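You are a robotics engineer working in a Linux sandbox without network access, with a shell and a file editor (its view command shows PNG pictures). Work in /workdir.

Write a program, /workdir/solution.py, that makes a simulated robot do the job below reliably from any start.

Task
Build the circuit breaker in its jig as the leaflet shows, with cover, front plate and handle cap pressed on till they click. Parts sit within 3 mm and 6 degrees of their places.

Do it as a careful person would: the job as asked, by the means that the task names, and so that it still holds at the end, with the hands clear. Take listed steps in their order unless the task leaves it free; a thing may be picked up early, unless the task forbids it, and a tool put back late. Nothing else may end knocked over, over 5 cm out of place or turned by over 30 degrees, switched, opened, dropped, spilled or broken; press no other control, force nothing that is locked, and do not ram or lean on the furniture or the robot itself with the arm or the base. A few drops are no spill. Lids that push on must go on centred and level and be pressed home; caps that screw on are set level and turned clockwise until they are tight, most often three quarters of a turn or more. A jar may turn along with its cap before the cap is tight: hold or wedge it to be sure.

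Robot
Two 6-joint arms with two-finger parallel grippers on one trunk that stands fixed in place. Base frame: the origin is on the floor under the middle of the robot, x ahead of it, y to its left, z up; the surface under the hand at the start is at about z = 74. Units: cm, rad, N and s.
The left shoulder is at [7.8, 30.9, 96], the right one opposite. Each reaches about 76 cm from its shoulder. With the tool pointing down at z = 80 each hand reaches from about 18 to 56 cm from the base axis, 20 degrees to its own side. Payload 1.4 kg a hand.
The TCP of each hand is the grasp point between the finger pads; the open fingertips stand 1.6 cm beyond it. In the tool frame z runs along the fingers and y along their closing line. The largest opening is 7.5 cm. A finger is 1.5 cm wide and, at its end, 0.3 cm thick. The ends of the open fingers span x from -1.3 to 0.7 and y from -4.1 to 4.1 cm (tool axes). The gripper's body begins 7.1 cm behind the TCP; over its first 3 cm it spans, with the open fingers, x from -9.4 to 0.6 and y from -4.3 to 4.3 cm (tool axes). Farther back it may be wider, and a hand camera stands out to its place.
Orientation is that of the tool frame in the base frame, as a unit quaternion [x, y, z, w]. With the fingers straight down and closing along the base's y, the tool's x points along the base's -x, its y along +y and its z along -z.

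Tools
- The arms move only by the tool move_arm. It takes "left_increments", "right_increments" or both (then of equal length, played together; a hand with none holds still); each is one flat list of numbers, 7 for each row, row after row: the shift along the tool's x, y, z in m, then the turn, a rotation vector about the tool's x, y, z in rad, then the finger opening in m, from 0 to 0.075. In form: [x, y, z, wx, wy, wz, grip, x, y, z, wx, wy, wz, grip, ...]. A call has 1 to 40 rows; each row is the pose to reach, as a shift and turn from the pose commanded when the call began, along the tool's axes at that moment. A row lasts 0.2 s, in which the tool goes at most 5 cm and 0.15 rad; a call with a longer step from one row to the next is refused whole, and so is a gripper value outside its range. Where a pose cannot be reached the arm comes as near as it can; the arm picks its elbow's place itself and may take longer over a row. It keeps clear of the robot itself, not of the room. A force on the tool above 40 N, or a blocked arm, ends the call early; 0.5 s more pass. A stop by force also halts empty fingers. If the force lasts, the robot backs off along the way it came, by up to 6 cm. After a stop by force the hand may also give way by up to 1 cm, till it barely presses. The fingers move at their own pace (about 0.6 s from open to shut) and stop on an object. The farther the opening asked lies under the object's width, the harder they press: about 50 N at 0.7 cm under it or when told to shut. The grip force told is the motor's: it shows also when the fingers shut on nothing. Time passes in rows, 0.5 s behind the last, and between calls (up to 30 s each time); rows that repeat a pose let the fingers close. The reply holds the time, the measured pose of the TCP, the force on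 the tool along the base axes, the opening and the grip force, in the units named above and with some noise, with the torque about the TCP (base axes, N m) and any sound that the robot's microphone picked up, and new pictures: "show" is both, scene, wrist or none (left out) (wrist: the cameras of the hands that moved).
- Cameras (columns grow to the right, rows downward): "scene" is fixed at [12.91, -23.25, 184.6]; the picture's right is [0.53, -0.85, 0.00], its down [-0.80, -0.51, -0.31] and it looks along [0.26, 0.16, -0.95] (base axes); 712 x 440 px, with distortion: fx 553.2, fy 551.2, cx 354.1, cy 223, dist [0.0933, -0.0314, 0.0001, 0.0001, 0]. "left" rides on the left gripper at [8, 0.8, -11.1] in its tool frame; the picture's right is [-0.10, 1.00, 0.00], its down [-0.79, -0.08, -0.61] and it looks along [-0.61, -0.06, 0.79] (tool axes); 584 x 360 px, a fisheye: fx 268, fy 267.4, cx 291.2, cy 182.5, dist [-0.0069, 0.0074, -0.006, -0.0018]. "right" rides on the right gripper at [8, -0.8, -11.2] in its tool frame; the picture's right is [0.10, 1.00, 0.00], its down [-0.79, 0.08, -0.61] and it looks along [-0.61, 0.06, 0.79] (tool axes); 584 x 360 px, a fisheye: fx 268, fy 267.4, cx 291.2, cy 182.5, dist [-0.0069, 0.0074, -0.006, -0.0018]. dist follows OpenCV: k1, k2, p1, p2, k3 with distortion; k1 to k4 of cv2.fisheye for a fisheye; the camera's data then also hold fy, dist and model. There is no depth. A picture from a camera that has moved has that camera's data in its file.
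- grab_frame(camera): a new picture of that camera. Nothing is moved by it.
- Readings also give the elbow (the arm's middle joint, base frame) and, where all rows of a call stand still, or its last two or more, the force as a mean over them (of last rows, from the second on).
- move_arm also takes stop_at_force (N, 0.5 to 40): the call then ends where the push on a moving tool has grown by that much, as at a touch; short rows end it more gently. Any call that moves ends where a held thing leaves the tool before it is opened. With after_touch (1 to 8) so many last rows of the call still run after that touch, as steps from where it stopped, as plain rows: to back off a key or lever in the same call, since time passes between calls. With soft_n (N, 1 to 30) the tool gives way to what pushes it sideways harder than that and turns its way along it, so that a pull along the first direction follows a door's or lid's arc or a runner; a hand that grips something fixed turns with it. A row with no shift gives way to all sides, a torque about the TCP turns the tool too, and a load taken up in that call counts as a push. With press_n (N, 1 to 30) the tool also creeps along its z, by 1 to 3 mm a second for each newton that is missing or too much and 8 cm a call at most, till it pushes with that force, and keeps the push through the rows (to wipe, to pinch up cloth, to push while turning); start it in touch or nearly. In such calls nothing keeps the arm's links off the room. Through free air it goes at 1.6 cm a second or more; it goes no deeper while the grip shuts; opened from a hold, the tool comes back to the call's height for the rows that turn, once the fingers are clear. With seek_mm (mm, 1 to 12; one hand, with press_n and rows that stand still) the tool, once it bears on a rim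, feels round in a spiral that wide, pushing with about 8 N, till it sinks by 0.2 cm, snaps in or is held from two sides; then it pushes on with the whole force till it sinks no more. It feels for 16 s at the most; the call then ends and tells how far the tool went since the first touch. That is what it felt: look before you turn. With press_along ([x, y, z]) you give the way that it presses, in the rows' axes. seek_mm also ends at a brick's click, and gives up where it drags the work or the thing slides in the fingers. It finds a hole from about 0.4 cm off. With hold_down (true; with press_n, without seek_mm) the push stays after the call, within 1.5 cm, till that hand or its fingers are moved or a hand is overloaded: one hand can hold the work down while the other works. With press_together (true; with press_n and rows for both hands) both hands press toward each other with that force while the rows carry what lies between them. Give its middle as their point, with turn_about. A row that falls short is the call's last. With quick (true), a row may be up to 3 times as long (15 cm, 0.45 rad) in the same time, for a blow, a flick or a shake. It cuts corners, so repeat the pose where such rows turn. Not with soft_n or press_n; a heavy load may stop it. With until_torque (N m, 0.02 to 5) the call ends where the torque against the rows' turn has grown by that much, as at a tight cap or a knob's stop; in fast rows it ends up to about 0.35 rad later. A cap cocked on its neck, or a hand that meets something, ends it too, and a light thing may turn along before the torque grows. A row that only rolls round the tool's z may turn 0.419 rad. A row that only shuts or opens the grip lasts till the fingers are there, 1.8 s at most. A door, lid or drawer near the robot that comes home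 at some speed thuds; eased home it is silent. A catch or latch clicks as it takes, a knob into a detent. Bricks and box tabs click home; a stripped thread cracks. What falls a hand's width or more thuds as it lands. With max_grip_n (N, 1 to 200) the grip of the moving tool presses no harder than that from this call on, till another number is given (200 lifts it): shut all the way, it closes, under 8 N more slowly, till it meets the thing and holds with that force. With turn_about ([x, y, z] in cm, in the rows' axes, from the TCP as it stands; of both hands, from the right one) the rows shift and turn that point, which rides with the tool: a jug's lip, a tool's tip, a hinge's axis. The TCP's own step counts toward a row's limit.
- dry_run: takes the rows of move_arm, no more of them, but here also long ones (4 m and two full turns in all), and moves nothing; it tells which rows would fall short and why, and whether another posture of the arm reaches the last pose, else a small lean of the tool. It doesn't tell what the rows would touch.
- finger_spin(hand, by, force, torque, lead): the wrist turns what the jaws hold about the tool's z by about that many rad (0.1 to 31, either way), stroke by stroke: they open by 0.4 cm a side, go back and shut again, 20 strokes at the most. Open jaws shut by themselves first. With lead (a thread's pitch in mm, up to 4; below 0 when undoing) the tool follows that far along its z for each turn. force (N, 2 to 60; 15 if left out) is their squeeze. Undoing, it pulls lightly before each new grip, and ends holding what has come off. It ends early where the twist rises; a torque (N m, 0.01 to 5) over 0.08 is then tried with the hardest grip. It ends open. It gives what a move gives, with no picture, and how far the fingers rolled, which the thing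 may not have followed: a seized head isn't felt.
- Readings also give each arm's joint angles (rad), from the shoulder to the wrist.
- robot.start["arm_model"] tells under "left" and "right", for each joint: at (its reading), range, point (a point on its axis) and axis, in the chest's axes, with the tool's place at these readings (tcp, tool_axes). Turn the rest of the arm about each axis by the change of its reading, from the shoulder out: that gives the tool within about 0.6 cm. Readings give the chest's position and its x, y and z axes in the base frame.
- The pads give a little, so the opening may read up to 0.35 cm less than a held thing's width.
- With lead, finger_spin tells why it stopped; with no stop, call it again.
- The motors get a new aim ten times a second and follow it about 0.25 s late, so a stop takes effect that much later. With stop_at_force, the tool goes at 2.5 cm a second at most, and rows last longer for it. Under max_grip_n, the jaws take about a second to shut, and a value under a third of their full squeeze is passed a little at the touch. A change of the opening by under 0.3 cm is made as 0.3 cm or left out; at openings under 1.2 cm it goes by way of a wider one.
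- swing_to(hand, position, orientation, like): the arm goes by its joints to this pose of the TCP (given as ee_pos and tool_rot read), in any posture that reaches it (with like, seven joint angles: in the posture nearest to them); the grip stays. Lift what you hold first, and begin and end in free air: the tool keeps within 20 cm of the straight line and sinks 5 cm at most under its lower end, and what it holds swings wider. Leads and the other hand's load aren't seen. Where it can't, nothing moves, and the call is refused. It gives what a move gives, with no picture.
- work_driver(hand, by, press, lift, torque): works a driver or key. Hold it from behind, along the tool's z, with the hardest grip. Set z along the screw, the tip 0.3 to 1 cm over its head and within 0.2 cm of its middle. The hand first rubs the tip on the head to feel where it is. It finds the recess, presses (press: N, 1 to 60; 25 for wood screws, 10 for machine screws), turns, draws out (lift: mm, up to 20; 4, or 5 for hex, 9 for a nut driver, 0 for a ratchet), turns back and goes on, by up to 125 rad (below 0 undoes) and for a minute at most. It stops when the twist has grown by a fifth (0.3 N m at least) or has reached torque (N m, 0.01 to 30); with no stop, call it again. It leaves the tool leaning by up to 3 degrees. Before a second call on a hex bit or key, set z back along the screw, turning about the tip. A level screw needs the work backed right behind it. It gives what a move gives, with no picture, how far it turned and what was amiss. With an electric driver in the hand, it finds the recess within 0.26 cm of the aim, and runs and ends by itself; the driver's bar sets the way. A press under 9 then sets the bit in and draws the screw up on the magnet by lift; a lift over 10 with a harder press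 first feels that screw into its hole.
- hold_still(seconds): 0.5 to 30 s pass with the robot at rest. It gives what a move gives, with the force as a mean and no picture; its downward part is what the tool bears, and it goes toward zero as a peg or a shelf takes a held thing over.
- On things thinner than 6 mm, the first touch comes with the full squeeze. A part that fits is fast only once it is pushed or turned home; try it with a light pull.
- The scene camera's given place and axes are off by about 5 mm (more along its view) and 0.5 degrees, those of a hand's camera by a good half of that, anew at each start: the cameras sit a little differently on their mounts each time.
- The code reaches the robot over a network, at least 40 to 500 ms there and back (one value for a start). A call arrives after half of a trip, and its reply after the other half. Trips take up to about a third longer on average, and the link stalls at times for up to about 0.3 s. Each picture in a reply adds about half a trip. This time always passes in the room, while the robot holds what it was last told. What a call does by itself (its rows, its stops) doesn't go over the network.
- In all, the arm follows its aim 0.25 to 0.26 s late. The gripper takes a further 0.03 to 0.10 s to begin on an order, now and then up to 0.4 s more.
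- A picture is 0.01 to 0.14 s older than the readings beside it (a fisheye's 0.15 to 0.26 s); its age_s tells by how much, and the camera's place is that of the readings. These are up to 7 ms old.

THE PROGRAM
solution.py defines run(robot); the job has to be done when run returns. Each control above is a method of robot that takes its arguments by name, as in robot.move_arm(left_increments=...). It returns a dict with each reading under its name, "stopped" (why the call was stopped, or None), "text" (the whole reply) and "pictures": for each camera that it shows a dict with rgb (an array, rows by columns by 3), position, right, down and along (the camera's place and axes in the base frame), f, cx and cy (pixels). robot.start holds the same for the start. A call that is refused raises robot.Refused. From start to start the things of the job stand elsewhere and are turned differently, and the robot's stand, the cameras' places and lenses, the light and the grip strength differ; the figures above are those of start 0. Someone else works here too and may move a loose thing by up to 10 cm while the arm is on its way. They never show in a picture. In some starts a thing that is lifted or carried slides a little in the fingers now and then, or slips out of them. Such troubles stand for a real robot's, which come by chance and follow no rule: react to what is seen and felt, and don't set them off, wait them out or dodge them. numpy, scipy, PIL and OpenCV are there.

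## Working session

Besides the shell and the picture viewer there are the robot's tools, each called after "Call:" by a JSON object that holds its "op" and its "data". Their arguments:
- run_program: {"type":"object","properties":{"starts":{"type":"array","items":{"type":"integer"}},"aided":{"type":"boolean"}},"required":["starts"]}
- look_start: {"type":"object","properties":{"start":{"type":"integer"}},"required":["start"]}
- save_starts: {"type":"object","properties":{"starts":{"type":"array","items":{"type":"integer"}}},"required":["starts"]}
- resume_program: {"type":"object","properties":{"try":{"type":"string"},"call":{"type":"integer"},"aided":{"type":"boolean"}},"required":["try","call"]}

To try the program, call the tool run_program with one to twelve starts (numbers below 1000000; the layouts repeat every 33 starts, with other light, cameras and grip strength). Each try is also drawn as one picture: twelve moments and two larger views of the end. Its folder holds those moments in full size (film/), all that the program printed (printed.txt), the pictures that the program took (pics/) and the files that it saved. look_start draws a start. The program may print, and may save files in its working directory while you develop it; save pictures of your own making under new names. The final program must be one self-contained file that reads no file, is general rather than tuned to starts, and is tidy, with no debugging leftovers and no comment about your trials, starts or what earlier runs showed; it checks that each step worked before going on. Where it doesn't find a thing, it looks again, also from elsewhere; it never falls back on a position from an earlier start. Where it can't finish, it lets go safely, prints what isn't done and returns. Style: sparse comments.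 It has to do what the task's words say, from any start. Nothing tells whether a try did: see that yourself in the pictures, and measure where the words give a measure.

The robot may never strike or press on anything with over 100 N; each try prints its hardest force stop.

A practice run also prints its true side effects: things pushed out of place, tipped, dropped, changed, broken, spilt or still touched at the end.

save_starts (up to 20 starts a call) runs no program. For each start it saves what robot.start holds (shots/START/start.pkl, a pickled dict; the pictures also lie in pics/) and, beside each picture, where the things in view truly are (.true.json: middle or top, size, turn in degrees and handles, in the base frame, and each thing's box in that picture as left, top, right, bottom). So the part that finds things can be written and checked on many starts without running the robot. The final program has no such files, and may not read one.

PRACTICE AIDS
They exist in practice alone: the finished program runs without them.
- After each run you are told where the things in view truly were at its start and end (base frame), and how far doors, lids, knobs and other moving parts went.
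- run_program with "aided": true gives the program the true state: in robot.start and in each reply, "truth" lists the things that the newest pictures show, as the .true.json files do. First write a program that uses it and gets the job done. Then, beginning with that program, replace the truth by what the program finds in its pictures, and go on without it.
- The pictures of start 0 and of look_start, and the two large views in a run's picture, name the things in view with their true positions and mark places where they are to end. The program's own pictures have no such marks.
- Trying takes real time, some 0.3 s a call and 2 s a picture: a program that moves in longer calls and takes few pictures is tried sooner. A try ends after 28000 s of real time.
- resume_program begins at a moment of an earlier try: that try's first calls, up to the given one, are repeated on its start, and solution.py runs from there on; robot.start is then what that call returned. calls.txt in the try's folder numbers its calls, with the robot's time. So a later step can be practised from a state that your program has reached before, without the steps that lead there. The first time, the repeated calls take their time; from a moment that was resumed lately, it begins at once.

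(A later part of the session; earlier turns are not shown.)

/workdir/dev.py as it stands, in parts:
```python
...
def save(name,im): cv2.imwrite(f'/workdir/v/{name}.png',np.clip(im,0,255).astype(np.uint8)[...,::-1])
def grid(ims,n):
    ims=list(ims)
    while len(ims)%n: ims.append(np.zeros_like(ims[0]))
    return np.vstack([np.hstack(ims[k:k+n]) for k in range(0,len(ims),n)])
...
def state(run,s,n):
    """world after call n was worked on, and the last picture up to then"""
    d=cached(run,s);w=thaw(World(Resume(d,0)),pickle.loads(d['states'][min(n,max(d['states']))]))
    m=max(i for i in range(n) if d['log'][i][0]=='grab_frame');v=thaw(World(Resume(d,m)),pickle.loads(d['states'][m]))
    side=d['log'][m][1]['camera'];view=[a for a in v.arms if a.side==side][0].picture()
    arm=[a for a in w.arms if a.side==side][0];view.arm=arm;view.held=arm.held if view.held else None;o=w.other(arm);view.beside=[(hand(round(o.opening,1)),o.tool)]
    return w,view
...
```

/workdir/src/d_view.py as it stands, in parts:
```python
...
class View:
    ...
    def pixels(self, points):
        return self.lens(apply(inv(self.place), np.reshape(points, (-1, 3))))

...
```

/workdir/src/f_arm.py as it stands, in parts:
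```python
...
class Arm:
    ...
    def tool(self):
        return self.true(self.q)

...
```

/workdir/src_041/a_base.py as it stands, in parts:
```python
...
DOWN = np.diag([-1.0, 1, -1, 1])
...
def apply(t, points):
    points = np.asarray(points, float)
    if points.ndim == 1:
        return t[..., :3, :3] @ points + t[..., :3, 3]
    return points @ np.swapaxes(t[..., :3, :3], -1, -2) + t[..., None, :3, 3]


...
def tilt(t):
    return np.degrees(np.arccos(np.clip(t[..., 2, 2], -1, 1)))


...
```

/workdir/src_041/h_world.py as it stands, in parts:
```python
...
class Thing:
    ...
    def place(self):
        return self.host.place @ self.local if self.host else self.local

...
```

```bash
cd /workdir && cat src/d_view.py; cat dev.py | head -120
```

```text
# ---------------------------------------------------------------- pictures

class View:
    """A picture with the place of its camera (columns: right, down, along)."""

    def __init__(self, picture):
        self.focal = np.array([picture['f'], picture['fy']], float)
        self.middle = np.array([picture['cx'], picture['cy']], float)
        self.dist, self.fisheye = np.array(picture['dist'], float), picture['model'] == 'fisheye'
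        axes = np.array([picture['right'], picture['down'], picture['along']], float).T
        self.told = pose(picture['position'], Rotation.from_matrix(axes).as_matrix())
        self.place = self.told
        rgb = picture['rgb'].astype(np.float32)
        r, g, b = rgb[::3, ::3].reshape(-1, 3).T
        mat = (g > 1.2 * r) & (g > 1.05 * b) & (g > 50)
        gain = TONES[0, 0] / np.percentile(np.c_[r, g, b][mat], 60, axis=0) if mat.sum() > 200 else 1
        self.rgb = cv2.GaussianBlur((rgb * gain).astype(np.float32), (0, 0), 0.6)

    def bend(self, r):
        k = self.dist
        if self.fisheye:
            return r * (1 + r ** 2 * (k[0] + r ** 2 * (k[1] + r ** 2 * (k[2] + r ** 2 * k[3]))))
        r = np.tan(np.minimum(r, 0.95))
        return r * (1 + r ** 2 * (k[0] + r ** 2 * (k[1] + r ** 2 * k[4])))

    def lens(self, p):
        side = np.maximum(np.hypot(p[:, 0], p[:, 1]), 1e-9)
        angle = np.minimum(np.arctan2(side, p[:, 2]), 1.45)
        return p[:, :2] * (self.bend(angle) / side)[:, None] * self.focal + self.middle

    def pixels(self, points):
        return self.lens(apply(inv(self.place), np.reshape(points, (-1, 3))))

    def rays(self, uv):
        d = (np.reshape(uv, (-1, 2)) - self.middle) / self.focal
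        r = np.maximum(np.hypot(d[:, 0], d[:, 1]), 1e-9)
        angles = np.linspace(0, 1.45 if self.fisheye else 0.95, 600)
        a = np.interp(r, self.bend(angles), angles)
        return np.c_[d * (np.sin(a) / r)[:, None], np.cos(a)] @ self.place[:3, :3].T

    def inside(self, uv, margin=4):
        h, w = self.rgb.shape[:2]
        ok = (uv > margin).all(-1) & (uv[..., 0] < w - 1 - margin) & (uv[..., 1] < h - 1 - margin)
        return ok & (np.linalg.norm(uv - self.middle, axis=-1) < 282 - margin) if self.fisheye else ok

    def sample(self, uv, image=None):
        uv = uv.astype(np.float32)
        image = self.rgb if image is None else image
        return cv2.remap(image, uv[..., 0], uv[..., 1], cv2.INTER_LINEAR, borderMode=cv2.BORDER_REPLICATE)


class Outline:
    """The edges of the first of the things that a view should show, and the change of colour across them."""

    def __init__(self, view, things):
        shape, t = things[0]
        self.view, eye = view, view.place[:3, 3]
        facing = np.r_[shape.planes[:, :3] @ apply(inv(t), eye) + shape.planes[:, 3] > 0, True]
        i = np.flatnonzero(facing[shape.sides].any(1))
        points = apply(t, shape.marks[i])
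        uv = view.pixels(points)
        along = (view.pixels(points + shape.tangents[i] @ t[:3, :3].T * 0.01) - uv) * 100
        length = np.linalg.norm(along, axis=1)
        far = np.linalg.norm(points - eye, axis=1)
        scale = view.focal[0] / far
        ok = view.inside(uv) & (length > 0.3 * scale)
        i, uv, far, length, along = i[ok], uv[ok], far[ok], length[ok], along[ok]
        across = along[:, ::-1] * (1, -1) / length[:, None]
        ok = cast(things, eye, view.rays(uv))[0] > far - 0.06
        i, uv, far, length, across = i[ok], uv[ok], far[ok], length[ok], across[ok]
        met = [cast(things, eye, view.rays(uv + across * s)) for s in (-1.3, 1.3, -3.5, 3.5)]
        change = tone(*met[1][1:3]) - tone(*met[0][1:3])
        contrast = np.linalg.norm(change, axis=1)
        shiny = np.isin(met[0][1], METALS) | np.isin(met[1][1], METALS) | (met[0][1] == met[1][1])
        shiny &= far < 16  # near the hand, its shadow and its mirror image may turn a contrast round
        ok = (contrast > 30) & ((met[0][3] == 0) | (met[1][3] == 0))
        for depth, paint, _, _ in met:
            ok &= (paint != FINGER) | (depth > far)
        self.index, self.across, self.shiny = i[ok], across[ok], shiny[ok] | shape.plain
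        self.marks, self.contrast = shape.marks[self.index], contrast[ok]
        self.change = change[ok] / contrast[ok, None]
        self.weight = np.minimum(length[ok] / 12, 1)

    def measure(self, t, reach):
        """Offsets of the seen edges in pixels, their weights, and how they vary with a twist of the thing."""
        view, n = self.view, self.across
        if not len(n):
            return np.zeros(0), np.zeros(0), np.zeros((0, 6))
        local = inv(view.place) @ t
        p = apply(local, self.marks)
        uv = view.lens(p)
        s = np.arange(-reach - 1.5, reach + 1.6, 0.5)
        line = uv[:, None] + n[:, None] * s[:, None]
        along = n[:, None, ::-1] * (1.2, -1.2)
        profile = (view.sample(line) + view.sample(line + along) + view.sample(line - along)) / 3
        slope = profile[:, 4:] - profile[:, :-4]
        match, strength = (slope * self.change[:, None]).sum(2), np.linalg.norm(slope, axis=2) + 1e-6
        match = np.maximum(match * np.clip(match / strength, 0, 1) ** 2, 0.7 * strength * self.shiny[:, None])
        mid, s = match[:, 1:-1], s[3:-3]
        peak = (mid >= match[:, :-2]) & (mid > match[:, 2:])
        fit = np.minimum(mid / self.contrast[:, None], 0.55) * np.exp(-0.5 * (s / reach) ** 2) * peak
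        j, each = fit.argmax(1), np.arange(len(n))
        a, b, c = match[each, j], match[each, j + 1], match[each, j + 2]
        offset = s[j] + 0.25 * (a - c) / np.minimum(a - 2 * b + c, -1e-6)
        found = (fit[each, j] > 0.08) & (b > 9)
        weight = found * self.weight * np.clip(b / 35, 0, 1) ** 2
        grad = np.stack([((view.lens(p + local[:3, k] * 0.01) - uv) * n).sum(1) * 100 for k in range(3)], 1)
        return np.where(found, offset, 0), weight, np.c_[grad, np.cross(self.marks, grad)]


class Fit:
    """Where the edges put the first of the things; spread says how far it may be from where it is given, in the axes of frame.

    more: further views of it, each with the other things in it.
    """

    def __init__(self, view, things, spread, reaches, frame=None, guess=None, more=()):
        (shape, prior), scenes = things[0], [(view, things[1:]), *more]
        frame = pose(prior[:3, 3]) if frame is None else frame
        stiff = adjoint(inv(frame) @ prior) / np.array(spread)[:, None]
        stiff, t = stiff.T @ stiff, prior if guess is None else guess
        for n, reach in enumerate(reaches):
            if n % 2 == 0:
                outlines = [Outline(view, [(shape, t)] + others) for view, others in scenes]
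            offset, weight, slope = map(np.concatenate, zip(*[outline.measure(t, reach) for outline in outlines]))
            step, away = np.zeros(6), untwist(inv(prior) @ t)
            for tolerance in (0.6, 0.6, 0.3, 0.3, 0.3, 0.3):
                w = weight / (1 + ((offset - slope @ step) / (reach * tolerance)) ** 2) ** 2 / (reach * 0.3) ** 2
                info = slope.T @ (w[:, None] * slope)
                step = np.linalg.solve(info + stiff, slope.T @ (w * offset) - stiff @ away)
            t = t @ twist(step)
        offset = offset - slope @ step
        self.place, self.info, self.pull = t, info, slope.T @ (w * offset)
        marks, shares = map(np.concatenate, zip(*[(outline.marks, outline.weight) for outline in outlines]))
        self.seen, self.focus = shares.sum(), (w @ marks + 1e-6 * shape.centre) / (w.sum() + 1e-6)
        self.score = ((np.abs(offset) < 1) * (weight > 0)) @ shares / max(self.seen, 8)


def hues(rgb):
    r, g, b = np.moveaxis(np.maximum(rgb, 0) + 12, -1, 0)
    return np.stack([(r - g) / (r + g + b) * 0.7, (2 * b - r - g) / (r + g + b) * 0.4, np.log(r + g + b)], -1)


HUES = hues(TONES)


def misfit(seen, paint, side):
    hue = HUES[paint, side]
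    strength = norm(hue[:2])
    u, v = hue[:2] / max(strength, 1e-6) if strength else (1, 0)
    white = np.array([(u, v, 0), (-v, u, 0), (0, 0, 1)]).T / (0.022 + 0.2 * strength, 0.022 + 0.06 * strength, 0.3)
    unlike = np.log1p(np.minimum((((seen - hue) @ white) ** 2).sum(-1), 30) / 2)
    if side and PAINTS[paint] == 'copper':  # it may mirror the black case
        return np.minimum(unlike, misfit(seen, PAINTS.index('dim copper'), 1) + 0.3)
    return unlike


def search(view, shape, poses, reach, hidden=(), cells=22, known=()):
    """Slides the shape's likeness over the picture. Gives (share explained, pose) for each pose, best first.

    hidden: things that may stand in front of it. known: things whose colours don't speak for it.
    """
    eye, centre = view.place[:3, 3], apply(poses[0], shape.centre)
    far = norm(centre - eye)
    ahead = (centre - eye) / far
    right = np.cross(ahead, view.place[:3, 1])
    right /= norm(right)
    axes = np.array([right, np.cross(ahead, right), ahead])
    cell = max(shape.radius / cells, far / view.focal[0])
    half, slack = int(shape.radius / cell) + 4, int(reach / cell) + 1
    u, v = np.meshgrid(*[np.arange(-half - slack, half + slack + 1) * cell] * 2)
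    rays = np.stack([u, v, np.full_like(u, far)], -1) @ axes
    rays /= np.linalg.norm(rays, axis=2, keepdims=True)
    uv = view.pixels(eye + rays).reshape(*u.shape, 2)
    seen = hues(view.sample(uv))
    valid = view.inside(uv) & (cast(hidden, eye, rays.reshape(-1, 3))[0] > far).reshape(u.shape)
    behind, other = cast(known, eye, rays.reshape(-1, 3))[1].reshape(u.shape), np.full(u.shape, 1.6)
    for paint in {0, *behind.flat}:
        near = cv2.dilate(np.uint8((behind == paint) | (paint == 0)), np.ones((5, 5), np.uint8))
        other = np.where(near, np.min([other, misfit(seen, paint, 0), misfit(seen, paint, 1)], 0), other)
    gains, found, size, padded = {}, [], 2 * half + 1, [fft.next_fast_len(len(u), True)] * 2
    middle = rays[slack:-slack, slack:-slack].reshape(-1, 3)
    for t in poses:
        _, paint, normal, which = cast([(shape, t)], eye, middle)
        code = np.where(which == 0, paint * 2 + (normal[:, 2] < 0.5), -2).reshape(size, size)
        body = (code >= 0).astype(np.uint8)
        code[cv2.dilate(body, np.ones((5, 5), np.uint8)) > body] = -1
        codes = np.unique(code[code > -2])
        for c in set(codes) - set(gains):
            gain = other - misfit(seen, c // 2, c % 2) if c >= 0 else 0.4 - other / 2
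            gains[c] = fft.rfft2((gain * valid).astype(np.float32), padded)
        masks = fft.rfft2((code == codes[:, None, None]).astype(np.float32), padded).conj()
        total = fft.irfft2(sum(gains[c] * mask for c, mask in zip(codes, masks)), padded)[:2 * slack + 1, :2 * slack + 1]
        row, col = np.unravel_index(total.argmax(), total.shape)
        ray = rays[row + half, col + half]
        swing = pose(eye) @ pose(r=rot(np.cross(ahead, ray))) @ pose(-eye)
        found.append((total[row, col] / max(body.sum(), 1), swing @ t))
    return sorted(found, key=lambda f: -f[0])

import pickle,sys,os,glob,json,time
for f in sorted(glob.glob('/workdir/src/*.py')): exec(compile(open(f).read(),f,'exec'))
exec(compile(open('/workdir/devlog.py').read(),'devlog.py','exec'));LOUD=True
np.set_printoptions(precision=2,suppress=True,linewidth=170)
def load(run): return pickle.load(open(glob.glob(f'/workdir/runs/{run:03d}_*/log.pkl')[0],'rb'))
def pic(l): return list(l['pictures'].values())[0]
def start(i): return pickle.load(open(f'/workdir/shots/{i}/start.pkl','rb'))
def save(name,im): cv2.imwrite(f'/workdir/v/{name}.png',np.clip(im,0,255).astype(np.uint8)[...,::-1])
def grid(ims,n):
    ims=list(ims)
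    while len(ims)%n: ims.append(np.zeros_like(ims[0]))
    return np.vstack([np.hstack(ims[k:k+n]) for k in range(0,len(ims),n)])
def overlay(view,things,ks=None,c=None,w=160,size=460,gamma=.75,text='',reach=2):
    ks=range(len(things)) if ks is None else ks
    if c is None: c=view.pixels(apply(things[ks[0]][1],things[ks[0]][0].centre))[0]
    s=size/w;o=np.array(c)-w/2
    M=np.array([[s,0,-o[0]*s],[0,s,-o[1]*s]])
    im=cv2.warpAffine(view.rgb,M,(size,size),flags=cv2.INTER_CUBIC)
    im=np.ascontiguousarray((np.clip(im/255,0,1)**gamma*255).astype(np.uint8))
    for k in ks:
        if not len(things[k][0].marks): continue
        ol=Outline(view,[things[k]]+things[:k]+things[k+1:]);off,wt,_=ol.measure(things[k][1],reach)
        uv=(view.pixels(apply(things[k][1],ol.marks))-o)*s
        for u,f,ww in zip(uv,off,wt):
            cv2.circle(im,(int(u[0]*16),int(u[1]*16)),16,(255,0,255) if ww==0 or abs(f)>1 else (0,255,255),-1,cv2.LINE_AA,4)
    cv2.putText(im,str(text),(3,14),0,.5,(255,255,0),1)
    return im
def plot(series,w=320,h=240,title='',line=True):
    im=np.full((h,w,3),255,np.uint8);X=np.concatenate([np.asarray(s[0],float) for s in series]);Y=np.concatenate([np.asarray(s[1],float) for s in series])
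    x0,x1,y0,y1=X.min(),X.max()+1e-9,Y.min(),Y.max()+1e-9
    f=lambda x,y:(int(35+(x-x0)/(x1-x0)*(w-45)),int(h-20-(y-y0)/(y1-y0)*(h-40)))
    if y0<0<y1: cv2.line(im,f(x0,0),f(x1,0),(190,190,190))
    if x0<0<x1: cv2.line(im,f(0,y0),f(0,y1),(190,190,190))
    for (x,y),c in zip(series,[(0,0,220),(220,0,0),(0,150,0),(200,120,0),(150,0,150),(0,0,0)]*5):
        p=[f(a,b) for a,b in zip(x,y)]
        for a,b in zip(p,p[1:]):
            if line: cv2.line(im,a,b,tuple((k+400)//3 for k in c),1,cv2.LINE_AA)
        for a in p: cv2.circle(im,a,2,c,-1)
    for t,p in ((f'{y1:.3g}',(0,22)),(f'{y0:.3g}',(0,h-20)),(f'{x0:.3g}',(30,h-4)),(f'{x1:.3g}',(w-40,h-4)),(title,(60,12))): cv2.putText(im,t,p,0,.4,(0,0,0))
    return im
def runlog(run,s=None):
    f=glob.glob(f'/workdir/runs/{run:03d}_start{s if s is not None else "*"}')[0]
    if not os.path.exists(f+'/log.stream'): return pickle.load(open(f+'/log.pkl','rb'))
    d=dict(log=[],states={},marks={})
    for what,k,x in records(f+'/log.stream'):
        if what=='start': d['start']=x
        elif what=='log': d['log'].append(x)
        else: d[what][k]=x
    return d
class Replay:
    class Refused(Exception): pass
    def __init__(s,d): s.start=d['start'];s.log=d['log'];s.n=0
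    def __getattr__(s,name):
        def call(**kw):
            if s.n>=len(s.log): raise SystemExit('log ends')
            n,k,r=s.log[s.n];s.n+=1
            assert n==name,(s.n,n,name)
            return r
        return call
def truth(s):
    T={}
    for c in ('scene','left','right'):
        j=json.load(open(f'/workdir/shots/{s%33}/pics/000_{c}.true.json'));j=j if isinstance(j,list) else j.get('things',j)
        for t in j: T[(t['name'],tuple(t['centre']))]=t
    return list(T.values())
def surveyed(f,fn=None):
    d=pickle.load(open(f+'/log.pkl','rb'));G=[r for n,k,r in d['log'] if n=='grab_frame']
    class R:
        start=d['start']
        def grab_frame(s,camera): return G.pop(0)
    w=World(R());w.look=lambda arm,*a:[arm.picture()] if G and arm.side in G[0]['pictures'] else []
    return w,(fn or survey)(w)
class Resume(Replay):
    def __init__(s,d,n): Replay.__init__(s,d);s.n=n
def at(run,s,n):
    """world as of the last mark at or before call n, with a replaying robot"""
    d=runlog(run,s);m=max(k for k in d['marks'] if k<=n);r=Resume(d,m);w=thaw(World(r),d['marks'][m][1]);return w,r,d['marks'][m][0]

@functools.lru_cache(3)
def cached(run,s): return runlog(run,s)
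def state(run,s,n):
    """world after call n was worked on, and the last picture up to then"""
    d=cached(run,s);w=thaw(World(Resume(d,0)),pickle.loads(d['states'][min(n,max(d['states']))]))
    m=max(i for i in range(n) if d['log'][i][0]=='grab_frame');v=thaw(World(Resume(d,m)),pickle.loads(d['states'][m]))
    side=d['log'][m][1]['camera'];view=[a for a in v.arms if a.side==side][0].picture()
    arm=[a for a in w.arms if a.side==side][0];view.arm=arm;view.held=arm.held if view.held else None;o=w.other(arm);view.beside=[(hand(round(o.opening,1)),o.tool)]
    return w,view
def drawn(w,view,things,c=None,width=200,size=460,text=''):
    sh=w.scene(view,things);mine=[(t.kind.shape,view.tool@shifted(t.local,-t.bias) if isinstance(t,Held) else t.place) for t in things]
    return overlay(view,mine+sh,range(len(things)),c,width,size,text=text)
def commands(run,s):
    """per move: (n, side, joint commands of the rows, q before, q after, force)"""
    d=cached(run,s);st=d['start'];out=[];C={h:Chain(st,h) for h in('left','right')}
    rd=lambda r,h:pose(r[h+'_ee_pos'],Rotation.from_quat(r[h+'_tool_rot']).as_matrix())
    T={h:rd(st,h) for h in C};Q={h:C[h].inverse(T[h]) for h in C}
    for n,(name,kw,r) in enumerate(d['log']):
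        if name!='move_arm': continue
        h='left' if 'left_increments' in kw else 'right';R=np.reshape(kw[h+'_increments'],(-1,7))
        P=np.array([T[h]]+[T[h]@pose(x[:3]*100,rot(x[3:6])) for x in R]);q=C[h].inverse(rd(r,h))
        out.append((n+1,h,C[h].inverse(P),Q[h],q,np.array(r[h+'_wrist_force'])));Q[h]=q
        T[h]=rd(r,h) if r['stopped'] or 'out of reach' in r['text'] else P[-1]
    return out
import re
def pecks(run,s):
    """(n, kind, seat, off(6), z commanded, force, last of its round)"""
    out=[];L=open('/workdir/runs/%03d_start%d/say.txt'%(run,s)).read().split('\n');K={k.name:k for k in ORDER}
    for i,l in enumerate(L):
        m=re.match(r'\d+ ([a-z ]+) \[([^\]]*)\] \w+ \[',l)
        if m and m[1] in K: kind=K[m[1]];p=np.array(m[2].split(),float);seat=min(kind.seats,key=lambda t:norm(t[:3,3]-p))
        if ' peck ' in l:
            v=[np.array(x.split(),float) for x in re.findall(r'\[([^\]]*)\]',l)]
            out.append((int(l.split()[0]),kind,seat,np.r_[v[0],np.radians(v[1])],float(re.search(r'\] (-?[\d.]+) \[',l)[1]),v[2],' peck ' not in L[i+1]))
    return out
def world_at(run,s,n):
    d=cached(run,s);w=thaw(World(Resume(d,0)),pickle.loads(d['states'][min(n,max(d['states']))]))
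    if w.inland is None and w.all(JIG): w.inland=np.maximum(GROUND[...,0]-w.jig.middle[0]+20,0)
    return w
def sidepic(run,s,n,width=150,size=460):
    w,v=state(run,s,n);a=w.other(v.arm)
    if a.held: sh=[(BARRIER.shape,a.tool@a.held.place)]
```

```bash
cd /workdir && ./py <<'E'
import dev;from dev import *;dev.LOUD=False
ims=[]
for s,n,K in ((201,381,'alarm'),(201,392,'alarm'),(211,423,'trip'),(211,439,'trip')):
    w,v=state(42,s,n)
    th=[t for t in w.things if K in t.kind.name][0]
    im=np.clip(v.rgb,0,255).astype(np.uint8).copy()
    uv=v.pixels(apply(th.place,th.kind.shape.marks))
    for u in uv[::3]: cv2.circle(im,(int(u[0]),int(u[1])),1,(255,0,255),-1)
    cv2.putText(im,f'{s} {n}',(3,14),0,.5,(255,255,0),1)
    print(s,n,th.middle,v.place[:3,3],v.tool[:3,3],tilt(v.tool@DOWN))
    ims.append(im)
save('cf',grid(ims,2))
E
awk '$1>=370 && $1<=395' runs/042_start201/say.txt | cut -c1-220; awk '$1>=415 && $1<=440' runs/042_start211/say.txt | cut -c1-220
```

```text
201 381 [ 67.53 -39.49  75.09] [ 52.37 -41.81  95.51] [ 65.8  -40.01  93.3 ] 45.09914428834177
201 392 [ 67.58 -39.19  75.09] [ 49.99 -36.87  94.51] [ 63.61 -38.29  93.49] 50.112650577302745
211 423 [68.32  6.33 76.16] [ 51.61 -24.73  87.94] [ 64.35 -21.23  83.75] 34.97398122471979
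211 439 [68.32  6.33 76.16] [ 51.86 -24.62  86.65] [ 64.97 -21.18  83.69] 40.29927108902294
370    peck [-0.02 -0.03  0.09] [-0.38  0.12  0.2 ] 0.07 [0.6 0.  1.5] False
371    peck [-0.03  0.01  0.06] [-0.14  0.21  0.04] -0.90 [-1.4 -0.5  5.5] False
371    aim [-0. -0.] through 0.99 drop 0.00
372    HEARD snap None
372    pressed 20 [ 1.5  0.8 19.8] True
373    end [-0.03  0.07 -0.04]
376 MARK 0
376 MARK 0
378    sight 1.15+0.85 [ 0.28 -0.14 -0.11] 0.0
378    solved [-0. -0.  0.] [-0.03  0.01  0.  ]
378    examine alarm switch [7.44 6.11]
378 alarm switch [ 40.   -33.75  74.  ] alar [ 68. -39.] Ry45/45>[ 40. -34.]=5.9
380    rehearsed [0.12 0.04 0.2 ]
381    sight 0.01+0.00 [ 0. -0.  0.] 0.0
381 TROUBLE the alarm switch is not where it was
383    still there? alarm switch [ 67.53 -39.49  75.09] 1.92 [0.74]
383    looked; missing []
383 MARK 1
387    astray alarm switch 1.94 [ 67.67 -39.23  75.09] [0. 0. 1.] | 1.94 [ 67.67 -39.23  75.09] [0. 0. 1.] | 1.99 [ 67.7  -39.21  75.09] [-0.  0. -1.] | 1.99 [ 67.7  -39.21  75.09] [-0.  0. -1.] | 1.98 [ 67.71 -39.21  75
389    sight 1.19+0.82 [ 0.17  0.   -0.1 ] 0.9
389    solved [0. 0. 0.] [ 0.01 -0.01  0.  ]
389    examine alarm switch [6.46 8.53]
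389 alarm switch [ 40.   -33.75  74.  ] alar [ 68. -39.] Ry50/50>[ 40. -34.]=6.0
391    rehearsed [-0.05  0.04  0.21]
392    sight 0.02+0.00 [0. 0. 0.] -0.0
392 TROUBLE the alarm switch is not where it was
394    still there? alarm switch [ 67.58 -39.19  75.09] 1.94 [0.77]
394    looked; missing []
394 MARK 2
415    peck [-0.04 -0.04  0.04] [-0.22  0.04  0.06] -0.35 [2.1 1.7 2.9] False
416    peck [-0.03 -0.02 -0.01] [-0.11  0.05  0.18] -0.90 [1.8 1.7 5.2] False
416    aim [-0. -0.] through 0.99 drop 0.00
416    end [-0.15 -0.27 -0.09]
420    jig 0.79 1072 [-0.18 -0.13  0.12] [-0.19 -0.01  0.07]
420    sits 0.92 226
420    off [-0.01 -0.04  0.05] [0.21 0.26 0.4 ] misfit 0.3
420    jig 0.78 1095 [-0.18 -0.13  0.12] [-0.19 -0.01  0.07]
420 MARK 0
420 MARK 0
420 trip unit [ 47.   -42.25  74.  ] trip [ 68. -21.] Ry35/35>[ 47. -42.]=5.9
422    rehearsed [-0.09 -0.   -0.02]
423    sight 0.07+0.86 [-0.11 -0.37 -0.13] -0.9
423 TROUBLE the trip unit is not where it was
428    still there? trip unit [ 68.02 -20.57  76.16] 1.17 [0.81 0.82]
428    looked; missing []
428 MARK 1
435    astray trip unit 1.23 [ 67.91 -20.74  76.16] [0. 0. 1.] | -0.63 [ 66.46 -21.69  77.59] [-0.67 -0.11 -0.74] | -1.24 [ 64.44 -17.32  78.25] [-0.79 -0.59 -0.16] | -1.25 [ 64.14 -17.38  78.19] [-0.62 -0.59 -0.52] | -0
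435 trip unit [ 47.   -42.25  74.  ] trip [ 68. -21.] Ry40/40>[ 47. -42.]=6.0
437    rehearsed [0.17 0.12 0.48]
438    rehearsed [0.1  0.04 0.12]
439    sight -0.09+0.89 [ 0.12 -0.23 -0.14] -0.6
439 TROUBLE the trip unit is not where it was
```

View /workdir/v/cf.png

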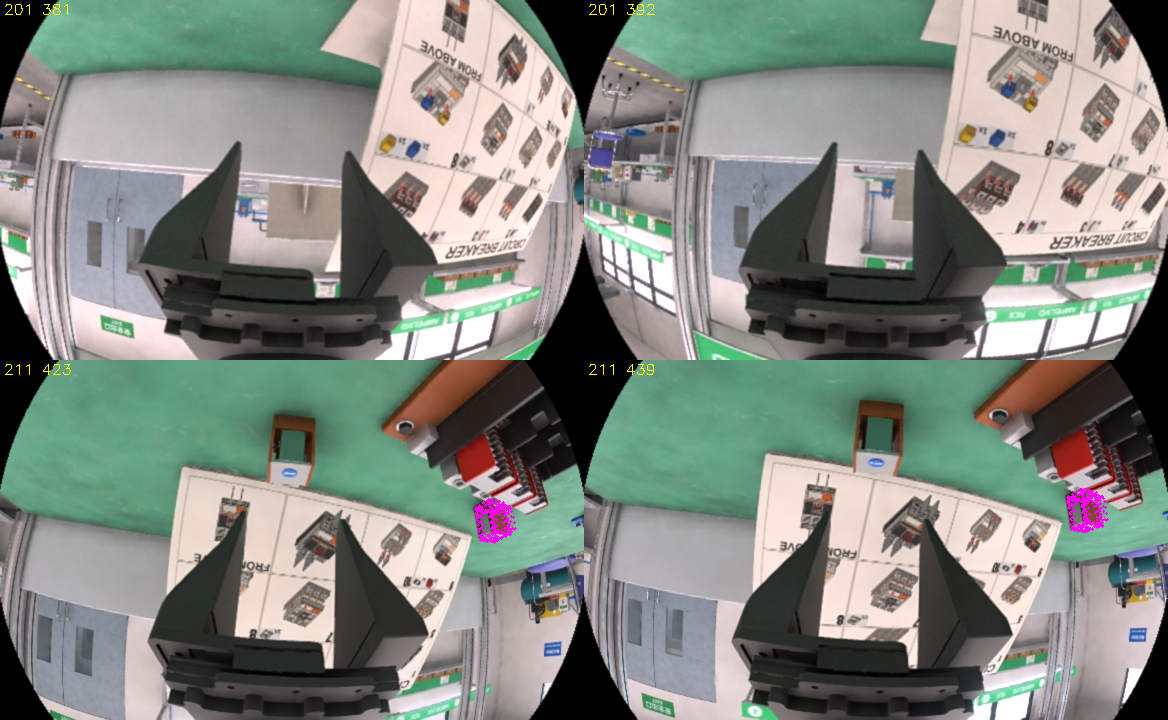

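```bash
cd /workdir && cat src/g_relief.py src/f_arm.py
```

```text
# ---------------------------------------------------------------- free room

def lattice(x0, x1, y0, y1, z0, z1, step):
    ticks = [np.linspace(a, b, int((b - a) / step + 0.9) + 1) for a, b in ((x0, x1), (y0, y1), (z0, z1))]
    points = np.array(list(itertools.product(*ticks)))
    return points[((points == (x0, y0, z0)) | (points == (x1, y1, z1))).any(1)]


FINGER_POINTS = np.array([(x, y, z) for z in np.r_[1.63:0:-0.2, -0.1:-1.5:-0.3, -2:-6.2:-0.7] for near, far, inner, outer in [finger_at(z)]
                          for x in np.linspace(far - 0.2, near, int((near - far) / 0.3) + 2) for y in (inner, outer)])
HAND_POINTS = np.vstack([lattice(-9.4, 0.8, -4.6, 4.6, -10, -7, 1.6), lattice(6.3, 9.7, -2.4, 2.4, -13.5, -10, 1.6),
                         lattice(0.8, 6.3, -1, 1, -12, -10.5, 1.6), lattice(-8.5, 0, -4.5, 4.5, -26, -12, 2.5)])
TRUNK = [v for _, v in [box('black', 0, 16.3, -43, 43, 0, 87)] + mirrored([peg('black', (6, 30, 0), 9, 101)])]


def finger_points(opening):
    half = FINGER_POINTS + np.multiply.outer(opening, EY / 2)[..., None, :]
    return np.concatenate([half, half * (1, -1, 1)], -2)


class Relief:
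    """The height of whatever stands over each spot of the table, each thing grown by its margin."""

    CELL, CORNER, SIZE = 0.1, np.array([0.0, -90.0]), (1100, 1800)

    def __init__(self, things):
        self.fine = np.full(self.SIZE, TABLE, np.float32)
        solids = [(v, 0) for v in TRUNK] + [(apply(place, v) + EZ * margin * (margin > self.CELL), margin)
                                            for shape, place, margin in things for v in shape.solids]
        for v, margin in sorted(solids, key=lambda s: s[0][:, 2].max()):
            hull = cv2.convexHull(((v[:, :2] - self.CORNER)[:, ::-1] * 16 / self.CELL).astype(np.int32))
            cv2.fillConvexPoly(self.fine, hull, float(v[:, 2].max()), shift=4)
            if margin >= self.CELL:
                cv2.polylines(self.fine, [hull], True, float(v[:, 2].max()), int(2 * margin / self.CELL), shift=4)
        self.wide = cv2.dilate(self.fine, np.ones((21, 21), np.uint8))

    def over(self, points, heights):
        cells = np.rint((points[..., :2] - self.CORNER) / self.CELL).astype(int)
        row, column = np.clip(cells[..., 0], 0, self.SIZE[0] - 1), np.clip(cells[..., 1], 0, self.SIZE[1] - 1)
        return (points[..., 2] - heights[row, column]).min(-1)

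    def gap(self, tools, opening):
        """How far the hand could sink from each of these poses."""
        if tools.ndim > 2 and len(tools) > 100:
            return np.concatenate([self.gap(tools[k:k + 100], opening[k:k + 100] if np.ndim(opening) else opening)
                                   for k in range(0, len(tools), 100)])
        return np.minimum(self.over(apply(tools, finger_points(opening)), self.fine),
                          self.over(apply(tools, HAND_POINTS), self.wide) - 0.6)

    def holding(self, tools, width):
        """The same for fingers that hold a part and have to let go of it."""
        return np.minimum(self.gap(tools, np.maximum(width - 0.2, 0)), self.gap(tools, width + 0.5))

    def air(self, arm, tools):
        """The same, with a wide berth and with what the hand holds."""
        points = [HAND_POINTS, finger_points(max(arm.opening, arm.grip))[::5]]
        if arm.held:
            points.append(apply(arm.held.place, arm.held.kind.shape.marks[::4]))
        return self.over(apply(tools, np.vstack(points)), self.wide)

    def headroom(self, arm, tool):
        """How far over a pose a stroke has to begin."""
        return max(0.5 - self.air(arm, np.array([tool, arm.true(arm.aim(tool) - RUN_UP * (1, 0, 0, 0, 1, 1))])).min(), 1.5)


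def route(arm, goal, relief):
    """A path of joint readings to a pose: up, across and down; drawn in on the way where need be."""
    start, chain = arm.tool, arm.chain
    if relief.over(apply(goal, HAND_POINTS), relief.fine) < 0:
        raise OutOfReach('no room for the %s hand' % arm.side)
    for least, drawn_in, rise in itertools.product((-0.1, -9), (False, True), (0, 1.5, 3, 5, 7, 10, 13, 17)):
        level = max(start[2, 3], goal[2, 3]) + rise
        for low in (True, False):
            tops = [shifted(t, EZ * (rise if low else level - t[2, 3])) for t in (start, goal)]
            stops = [arm.aim(t) for t in tops]
            if drawn_in:
                stops[1:1] = [chain.inverse(shifted(turn(EZ, np.degrees(q[0])) @ shifted(DOWN, (28, 0, 0)),
                                                    (*chain.base[:2], 100))) for q in stops]
            across = np.vstack([np.linspace(a, b, int(np.abs(a - b).max() * 40) + 2) for a, b in zip(stops, stops[1:])])
            if chain.room(across).min() > least and relief.air(arm, arm.true(chain.within(across))).min() > 1.5:
                return chain.within(np.vstack([arm.line(start, tops[0]), across, arm.line(tops[1], goal)]))
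    raise OutOfReach('no free way for the %s hand' % arm.side)


# ---------------------------------------------------------------- an arm

SLIDING = np.array([5, 12, 4, 5, 5, 6]) / 1000  # how far a moving joint trails its command
DOWNWARD = np.array([-1, 1, 1, -1, -1, -1])  # the way that each joint turns at the end of a downward stroke
LEAD, RUN_UP = SLIDING * DOWNWARD, np.array([25, 25, 30, 40, 25, 25]) / 1000 * DOWNWARD
STIFFNESS = np.array([80, 80, 80, 10, 10, 10])  # N m a rad
OPEN, FIRM = 7.5, (20, 29, 36)


class Arm:
    """One arm. Its errors: joint offsets (6), sag (4), place of its base (6) and of its camera (6)."""

    def __init__(self, robot, side):
        self.robot, self.side, self.chain = robot, side, Chain(robot.start, side)
        self.errors, self.trim, self.overshoot, self.grip = np.zeros(22), np.zeros(3), 0.15, OPEN
        self.held, self.latest, self.clicked, self.arrived, self.last_held = None, None, False, True, np.eye(4)
        self.note(robot.start)
        self.command = self.reading
        self.told_mount = self.mount = inv(self.reading) @ View(robot.start['pictures'][side]).told

    def note(self, reply):
        self.reading = pose(reply[self.side + '_ee_pos'], Rotation.from_quat(reply[self.side + '_tool_rot']).as_matrix())
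        self.q, self.opening = self.chain.inverse(self.reading), reply[self.side + '_opening']
        self.force, self.squeeze = np.array(reply[self.side + '_wrist_force']), reply[self.side + '_finger_force']
        if self.held:
            self.last_held = self.tool @ self.held.place

    def stand(self, errors):
        return pose(self.chain.base) @ twist(errors[10:16]) @ pose(-self.chain.base)

    def true(self, q, errors=None, loads=None):
        errors = self.errors if errors is None else errors
        loads = self.chain.loads(q) if loads is None else loads
        return self.stand(errors) @ self.chain.forward(q + errors[:6] + loads * np.r_[0, errors[6:10], 0])

    def aim(self, t):
        """The joint readings at which the tool truly is at t."""
        q = bent = self.chain.inverse(inv(self.stand(self.errors)) @ t) - self.errors[:6]
        for _ in range(2):
            q = bent - self.chain.loads(q) * np.r_[0, self.errors[6:10], 0]
        return q

    def room(self, t):
        return self.chain.room(self.aim(t))

    @property
    def tool(self):
        return self.true(self.q)

    @property
    def eye(self):
        return twist(self.errors[16:]) @ self.mount

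    def picture(self):
        view = View(self.robot.grab_frame(camera=self.side)['pictures'][self.side])
        view.arm, view.opening, view.held, view.beside = self, self.opening, self.held, []
        view.q = self.chain.inverse(view.told @ inv(self.told_mount))
        self.locate(view)
        self.latest = view
        return view

    def locate(self, view):
        view.tool = self.true(view.q)
        view.place = view.tool @ self.eye

    def play(self, path, grip=None):
        """Commands these joint angles, one a row."""
        self.grip = self.grip if grip is None else float(np.clip(grip, 0, OPEN))
        path = np.vstack([self.chain.inverse(self.command), self.chain.within(path)])
        pieces = (self.lengths(path) / 4.3).astype(int) + 1
        poses = self.chain.forward(np.vstack([np.linspace(a, b, n + 1)[1:] for a, b, n in zip(path, path[1:], pieces)]))
        for part in np.array_split(poses, (len(poses) + 39) // 40):
            rows = np.c_[untwist(inv(self.command) @ part), np.full(len(part), self.grip)] / (100, 100, 100, 1, 1, 1, 100)
            try:
                reply = self.robot.move_arm(**{self.side + '_increments': rows.ravel().tolist()})
            except self.robot.Refused as refusal:
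                raise Trouble('a move was refused: %s' % refusal)
            self.note(reply)
            self.clicked |= any(sound in str(reply.get('heard')) for sound in ('snap', 'click'))
            if 'heard' in reply or reply['stopped']:  # dev
                say('   HEARD', reply.get('heard'), reply['stopped'])
            short = re.search(r'out of reach.*?row (\d+)', reply['text'])
            if short:  # dev
                say('   SHORT', reply['text'][short.start():][:150].split('\n')[0])
            self.command = part[int(short[1]) - 1 if short else -1]
            if reply['stopped']:
                self.command, self.trim = self.reading, np.zeros(3)
            self.arrived = not (short or reply['stopped'])
            if not self.arrived:
                break
        if self.held and (self.opening < self.held.width / 2 or 'left the tool' in str(reply['stopped'])):
            kind, self.held = self.held.kind, None
            raise Trouble('the %s slipped out of the fingers' % kind.name, self.tool[:3, 3])

    def follow(self, path, speed, grip=None):
        """Runs along a path of joint readings, leading each joint by its friction."""
        lead, last, rows = np.zeros(6), self.q, []
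        for q in self.timed(path, speed):
            moving = np.abs(q - last) > 0.0015
            lead, last = np.where(moving, np.sign(q - last) * SLIDING, lead), np.where(moving, q, last)
            rows.append(q + lead)
        self.play(np.array(rows + rows[-1:]), grip)

    def lengths(self, path):
        t = self.chain.forward(path)
        steps = untwist(inv(t[:-1]) @ t[1:])
        return np.maximum(np.linalg.norm(steps[:, :3], axis=1), np.linalg.norm(steps[:, 3:], axis=1) * 30)

    def timed(self, path, speed):
        """Rows along a finely given path, easing in and out; speed in cm a row."""
        along = np.r_[0, np.cumsum(self.lengths(path) + 1e-9)]
        count = int(along[-1] / speed) + 1
        pace = np.r_[0.3, 0.65, np.ones(count - 1), 0.65, 0.3] if count > 1 else np.ones(1)
        marks = np.cumsum(pace) / pace.sum() * along[-1]
        return np.stack([np.interp(marks, along, joint) for joint in path.T], 1)

    def line(self, a, b):
        shift, swing = b[:3, 3] - a[:3, 3], rotvec(b[:3, :3] @ a[:3, :3].T)
        shares = np.linspace(0, 1, int(norm(shift) + 20 * norm(swing)) + 2)
        return self.aim(np.array([pose(a[:3, 3] + s * shift, rot(s * swing) @ a[:3, :3]) for s in shares]))

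    def slide(self, t, speed=2.0):
        self.follow(self.line(self.tool, t), speed)

    def descent(self, t, length):
        return self.aim(np.array([shifted(t, EZ * h) for h in np.r_[np.linspace(length, 0, int(length / 0.4) + 2), 0]]))

    def stroke(self, t, length):
        """Comes down to a pose from that far above it, each joint from the same side every time."""
        down = self.descent(t, length)
        up = self.line(self.tool, shifted(self.tool, EZ * max(t[2, 3] + length - self.tool[2, 3], 0)))
        way = self.timed(np.vstack([up, np.linspace(up[-1], down[0] - RUN_UP, 20)]), 1.8)
        self.play(np.vstack([way, down[0] - np.outer((1, 0.65, 0.3), RUN_UP), down]) + LEAD)

    def lower(self, t, length):
        self.play(self.descent(t, length)[1:] + LEAD)

    def learn(self, across, down=0.0):
        """Takes shares of how far the last stroke has missed as an error in what is believed to be commanded."""
        meant = self.chain.forward(self.chain.inverse(self.command) - LEAD)
        miss = np.clip(self.reading[:3, 3] - meant[:3, 3], (-1.2, -1.2, -0.45), 1.2)
        if self.arrived:
            trim = np.clip(self.trim + miss * (across, across, down), -0.8, 0.8)
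            self.command = shifted(self.command, trim - self.trim) @ pose(r=rot(untwist(inv(meant) @ self.reading)[3:] * down / 4))
            self.trim = trim
        return miss

    def rehearse(self, t):
        for _ in range(3):
            self.stroke(t, 1.2)
            miss, self.trim = self.learn(0.7, 0.9), np.zeros(3)
            say('   rehearsed', miss)
            if norm(miss[:2]) < 0.35 and abs(miss[2]) < 0.44:
                break

    def levers(self, point):
        """The torque of each joint for each newton that the hand pushes down with at a point."""
        q = self.q + self.errors[:6]
        pivots = np.vstack([self.chain.base, self.chain.joints(q)])[[0, 1, 2, 3, 4, 4]]
        return (self.chain.axes(q) * np.cross(apply(inv(self.stand(self.errors)), point) - pivots, -EZ)).sum(1) / 100

    def give(self, point, force):
        """How far the arm yields at a point to such a push."""
        return 100 * force * (self.levers(point) ** 2 / STIFFNESS).sum()

    def press(self, point, forces):
        """Pushes straight down at a point, harder each time till it clicks: each joint's spring is loaded with its share."""
        start, levers, load, gain = self.q + LEAD, self.levers(point), 3, 1
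        for force in forces:
            self.play(start + np.outer(np.r_[np.linspace(load, force * gain, 7), [force * gain] * 3], levers / STIFFNESS))
            say('   pressed', force, self.force, self.clicked)
            if self.clicked:
                break
            load, gain = force * gain, np.clip(gain * force / max(norm(self.force), 1), 0.7, 1.3)
        self.relax()

    def relax(self):
        path = np.array([self.chain.inverse(self.command), self.q])
        self.play(np.linspace(*path, int(self.lengths(path)[0] / 2.5) + 2)[1:])

        for _ in range(3):
            self.play(np.tile(self.chain.inverse(self.command), (2, 1)), opening)
            if self.arrived:
                break

    def release(self, opening):
        """Opens the fingers, but does not leave them wedged between other things. With no room at all they come up bit by bit."""
        self.held, shut = None, self.opening
        for _ in range(4):
            self.set_grip(opening)
            if self.opening > self.grip - 0.08:
                return
            say('   WEDGED', self.opening, self.grip)
            self.set_grip(max(self.opening - 0.3, (self.opening + shut) / 2 + 0.03))
            if self.squeeze < 2:
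                return
            self.slide(shifted(self.tool, EZ * 0.4), 0.5)
```

```bash
cd /workdir && cat src/h_world.py
```

```text
# ---------------------------------------------------------------- what stands where

ERRORS = np.r_[[0.05] * 6, [0.02] * 4, [1] * 3, [0.01] * 3, [0.04] * 3, [0.003] * 3]
STANDING = (0.3, 0.3, 0.12, 0.006, 0.006, 0.08)


@functools.lru_cache(40)
def hand(opening, paint='finger'):
    return Shape(finger_solids(opening, paint) + PALM)


class Thing:
    """A thing on the table, or one whose place is given in a host (the jig or the rack).

    sure: of its way round. astray: whether it may lie in any attitude. home: whether it sits in its host as it should;
    None while that is not known.
    """

    home, astray = True, False

    def __init__(self, kind, local, host=None, sure=False):
        self.kind, self.local, self.seat, self.host, self.sure = kind, local, local, host, sure or kind.twins is None

    @property
    def place(self):
        return self.host.place @ self.local if self.host else self.local

    @property
    def middle(self):
        return apply(self.place, self.kind.shape.centre)


class Sighting:
    """A thing's place as one picture gives it, with the weight that this has for the calibration."""

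    def __init__(self, view, thing, fit):
        self.arm, self.q, self.thing, self.back = view.arm, view.q, thing, inv(fit.place) @ view.place
        self.back[:3, 3] += (self.back[:3, 3] - fit.focus) * swell(thing.kind, apply(fit.place, fit.focus) - view.place[:3, 3])
        blur = np.linalg.inv(fit.info + np.diag([1, 1, 1, 25, 25, 25]))
        self.pull = blur @ fit.pull
        tool = adjoint(inv(fit.place) @ view.tool) * np.r_[[0.05] * 3, [0.002] * 3]
        size = thing.kind.shape.radius
        depth = np.r_[self.back[:3, 3] * max(0.03 / size, 0.011 * (thing.kind in SWELL)), 0, 0, 0]
        own = np.diag(np.r_[[0.02] * 3, [0.03 / size] * 3] ** 2)
        self.white = np.linalg.cholesky(np.linalg.inv(blur + tool @ tool.T + np.outer(depth, depth) + own)).T


def nudged(places, step):
    moved = shifted(places, (step[0], step[1], 0))
    moved[..., :3, :3] = rot(EZ * step[2]) @ places[..., :3, :3]
    return moved


class World:
    """The things on the table and the errors of the arms, both worked out from the hands' pictures."""

    def __init__(self, robot):
        self.arms = [Arm(robot, 'left'), Arm(robot, 'right')]
        self.things, self.sightings, self.doubts, self.inland = [], [], [], None

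    def all(self, kind):
        return [t for t in self.things if t.kind is kind]

    @property
    def jig(self):
        return self.all(JIG)[0]

    def other(self, arm):
        return self.arms[arm is self.arms[0]]

    def nearest_arms(self, point):
        return sorted(self.arms, key=lambda arm: norm(point - arm.chain.base))

    def loose(self):
        return [t for t in self.things if t.kind in ORDER and not t.host]

    def occupant(self, kind, seat):
        middle = apply(self.jig.place @ seat, kind.shape.centre)
        return next((t for t in self.all(kind) if t.host is self.jig and t.home and norm(t.middle - middle) < 1), None)

    def scene(self, view, skip=()):
        shapes = [(t.kind.shape, t.place) for t in self.things if t not in skip]
        shapes += [(t.kind.shape, view.tool @ t.place) for t in [view.held] if t and t not in skip]
        return shapes + view.beside + [(hand(round(view.opening, 1)), view.tool)]

    def case(self, view):
        """The scene with the jig first, and the cover as a piece of it once that is on."""
        covers = [t for t in self.all(COVER) if t.host and t.home]
        return [(CLOSED if covers else JIG.shape, self.jig.place)] + self.scene(view, [self.jig, *covers])

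    def relief(self, skip=()):
        return Relief([(STAND if t.kind is LEAFLET else t.kind.shape, t.place, 0.1 if t.kind is JIG or t.host else 0.3)
                       for t in self.things if t not in skip])

    def fit(self, view, thing, spread=STANDING, reaches=(4, 3, 2, 2), guess=None):
        shapes = [(thing.kind.shape, thing.place)] + self.scene(view, [thing])
        return Fit(view, shapes, spread, reaches, guess=guess)

    def move(self, thing, place):
        """Gives a thing a new place; its sightings so far keep the old one."""
        old = Thing(thing.kind, thing.place)
        for sighting in self.sightings:
            if sighting.thing is thing:
                sighting.thing = old
        thing.local = inv(thing.host.place) @ place if thing.host else place

    def solve(self, rounds=2):
        things = list({id(s.thing): s.thing for s in self.sightings}.values())
        size = 44 + 3 * len(things)
        stiff = np.r_[1 / ERRORS ** 2, 1 / ERRORS ** 2, np.full(size - 44, 0.01)]
        for _ in range(rounds):
            a, b = np.diag(stiff), -stiff * np.r_[self.arms[0].errors, self.arms[1].errors, np.zeros(size - 44)]
            for first, arm in zip((0, 22), self.arms):
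                mine = [s for s in self.sightings if s.arm is arm]
                if not mine:
                    continue
                q, back, pull, white, places = map(np.array, zip(*[(s.q, s.back, s.pull, s.white, s.thing.place) for s in mine]))
                loads, columns = arm.chain.loads(q), 44 + 3 * np.array([things.index(s.thing) for s in mine])

                def misses(errors, at):
                    eyes = arm.true(q, errors, loads) @ twist(errors[16:]) @ arm.mount
                    return np.einsum('nij,nj->ni', white, untwist(back @ inv(eyes) @ at) - pull)

                miss, slope = misses(arm.errors, places), np.zeros((len(mine), 6, size))
                for i, step in enumerate(np.eye(22) * 1e-5):
                    slope[:, :, first + i] = (misses(arm.errors + step, places) - miss) * 1e5
                for i, step in enumerate(np.eye(3) * 1e-5):
                    slope[np.arange(len(mine)), :, columns + i] = (misses(arm.errors, nudged(places, step)) - miss) * 1e5
                weight = (1 + (miss ** 2).sum(1) / 12) ** -0.5
                slope, miss = (slope * weight[:, None, None]).reshape(-1, size), (miss * weight[:, None]).ravel()
                a, b = a + slope.T @ slope, b - slope.T @ miss
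            step = np.linalg.solve(a, b)
            for first, arm in zip((0, 22), self.arms):
                arm.errors = arm.errors + step[first:first + 22]
            for thing, move in zip(things, step[44:].reshape(-1, 3)):
                thing.local = nudged(thing.local, move)

    # ------------------------------------------------------------ moving about

    def travel(self, arm, goal, grip=None, speed=4.0):
        self.park(self.other(arm))
        self.drive(arm, goal, grip, speed)

    def drive(self, arm, goal, grip=None, speed=4.0):
        for _ in range(3):
            path = route(arm, goal, self.relief())
            arm.follow(path, speed, grip)
            if min(norm((arm.tool - t)[:3, 3]) for t in (goal, arm.true(path[-1]))) < 2.5:
                return
        raise OutOfReach('the %s hand does not get where it should' % arm.side, goal[:3, 3])

    def park(self, arm):
        outward = 60 * np.sign(arm.chain.base[1])
        if abs(np.degrees(arm.q[0]) - outward) > 10:
            self.drive(arm, shifted(turn(EZ, outward) @ shifted(DOWN, (30, 0, 0)), (*arm.chain.base[:2], 98)))

    def viewpoint(self, arm, target, far, roll=0, lean=0, bearing=0):
        """A pose from which the hand's camera has a clear sight of the target."""
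        relief, (x, y, _) = self.relief(), target - arm.chain.base
        for back, more in itertools.product((0, 5, 10), (0, 10, -10, 20, -20, 30, 40)):
            t = turn(EZ, np.degrees(np.arctan2(y, x)) + bearing) @ turn(EY, -lean - more) @ DOWN @ turn(EZ, roll)
            t = shifted(t, target - apply(t, arm.mount[:3, 3] + (far + back) * np.array([-0.31, 0, 0.95])))
            if arm.room(t) > 0.1 and relief.air(arm, t) > 2.5:
                return t

    def look(self, arm, target, far, roll=0, lean=0, bearing=0):
        goal = self.viewpoint(arm, np.array(target, float), far, roll, lean, bearing)
        if goal is None:
            return []
        self.park(self.other(arm))
        with contextlib.suppress(OutOfReach):
            self.drive(arm, goal)
        if not arm.held and arm.grip < 4 and self.relief().gap(arm.tool, OPEN) > 1:
            arm.set_grip(OPEN)
        return [arm.picture()]
```

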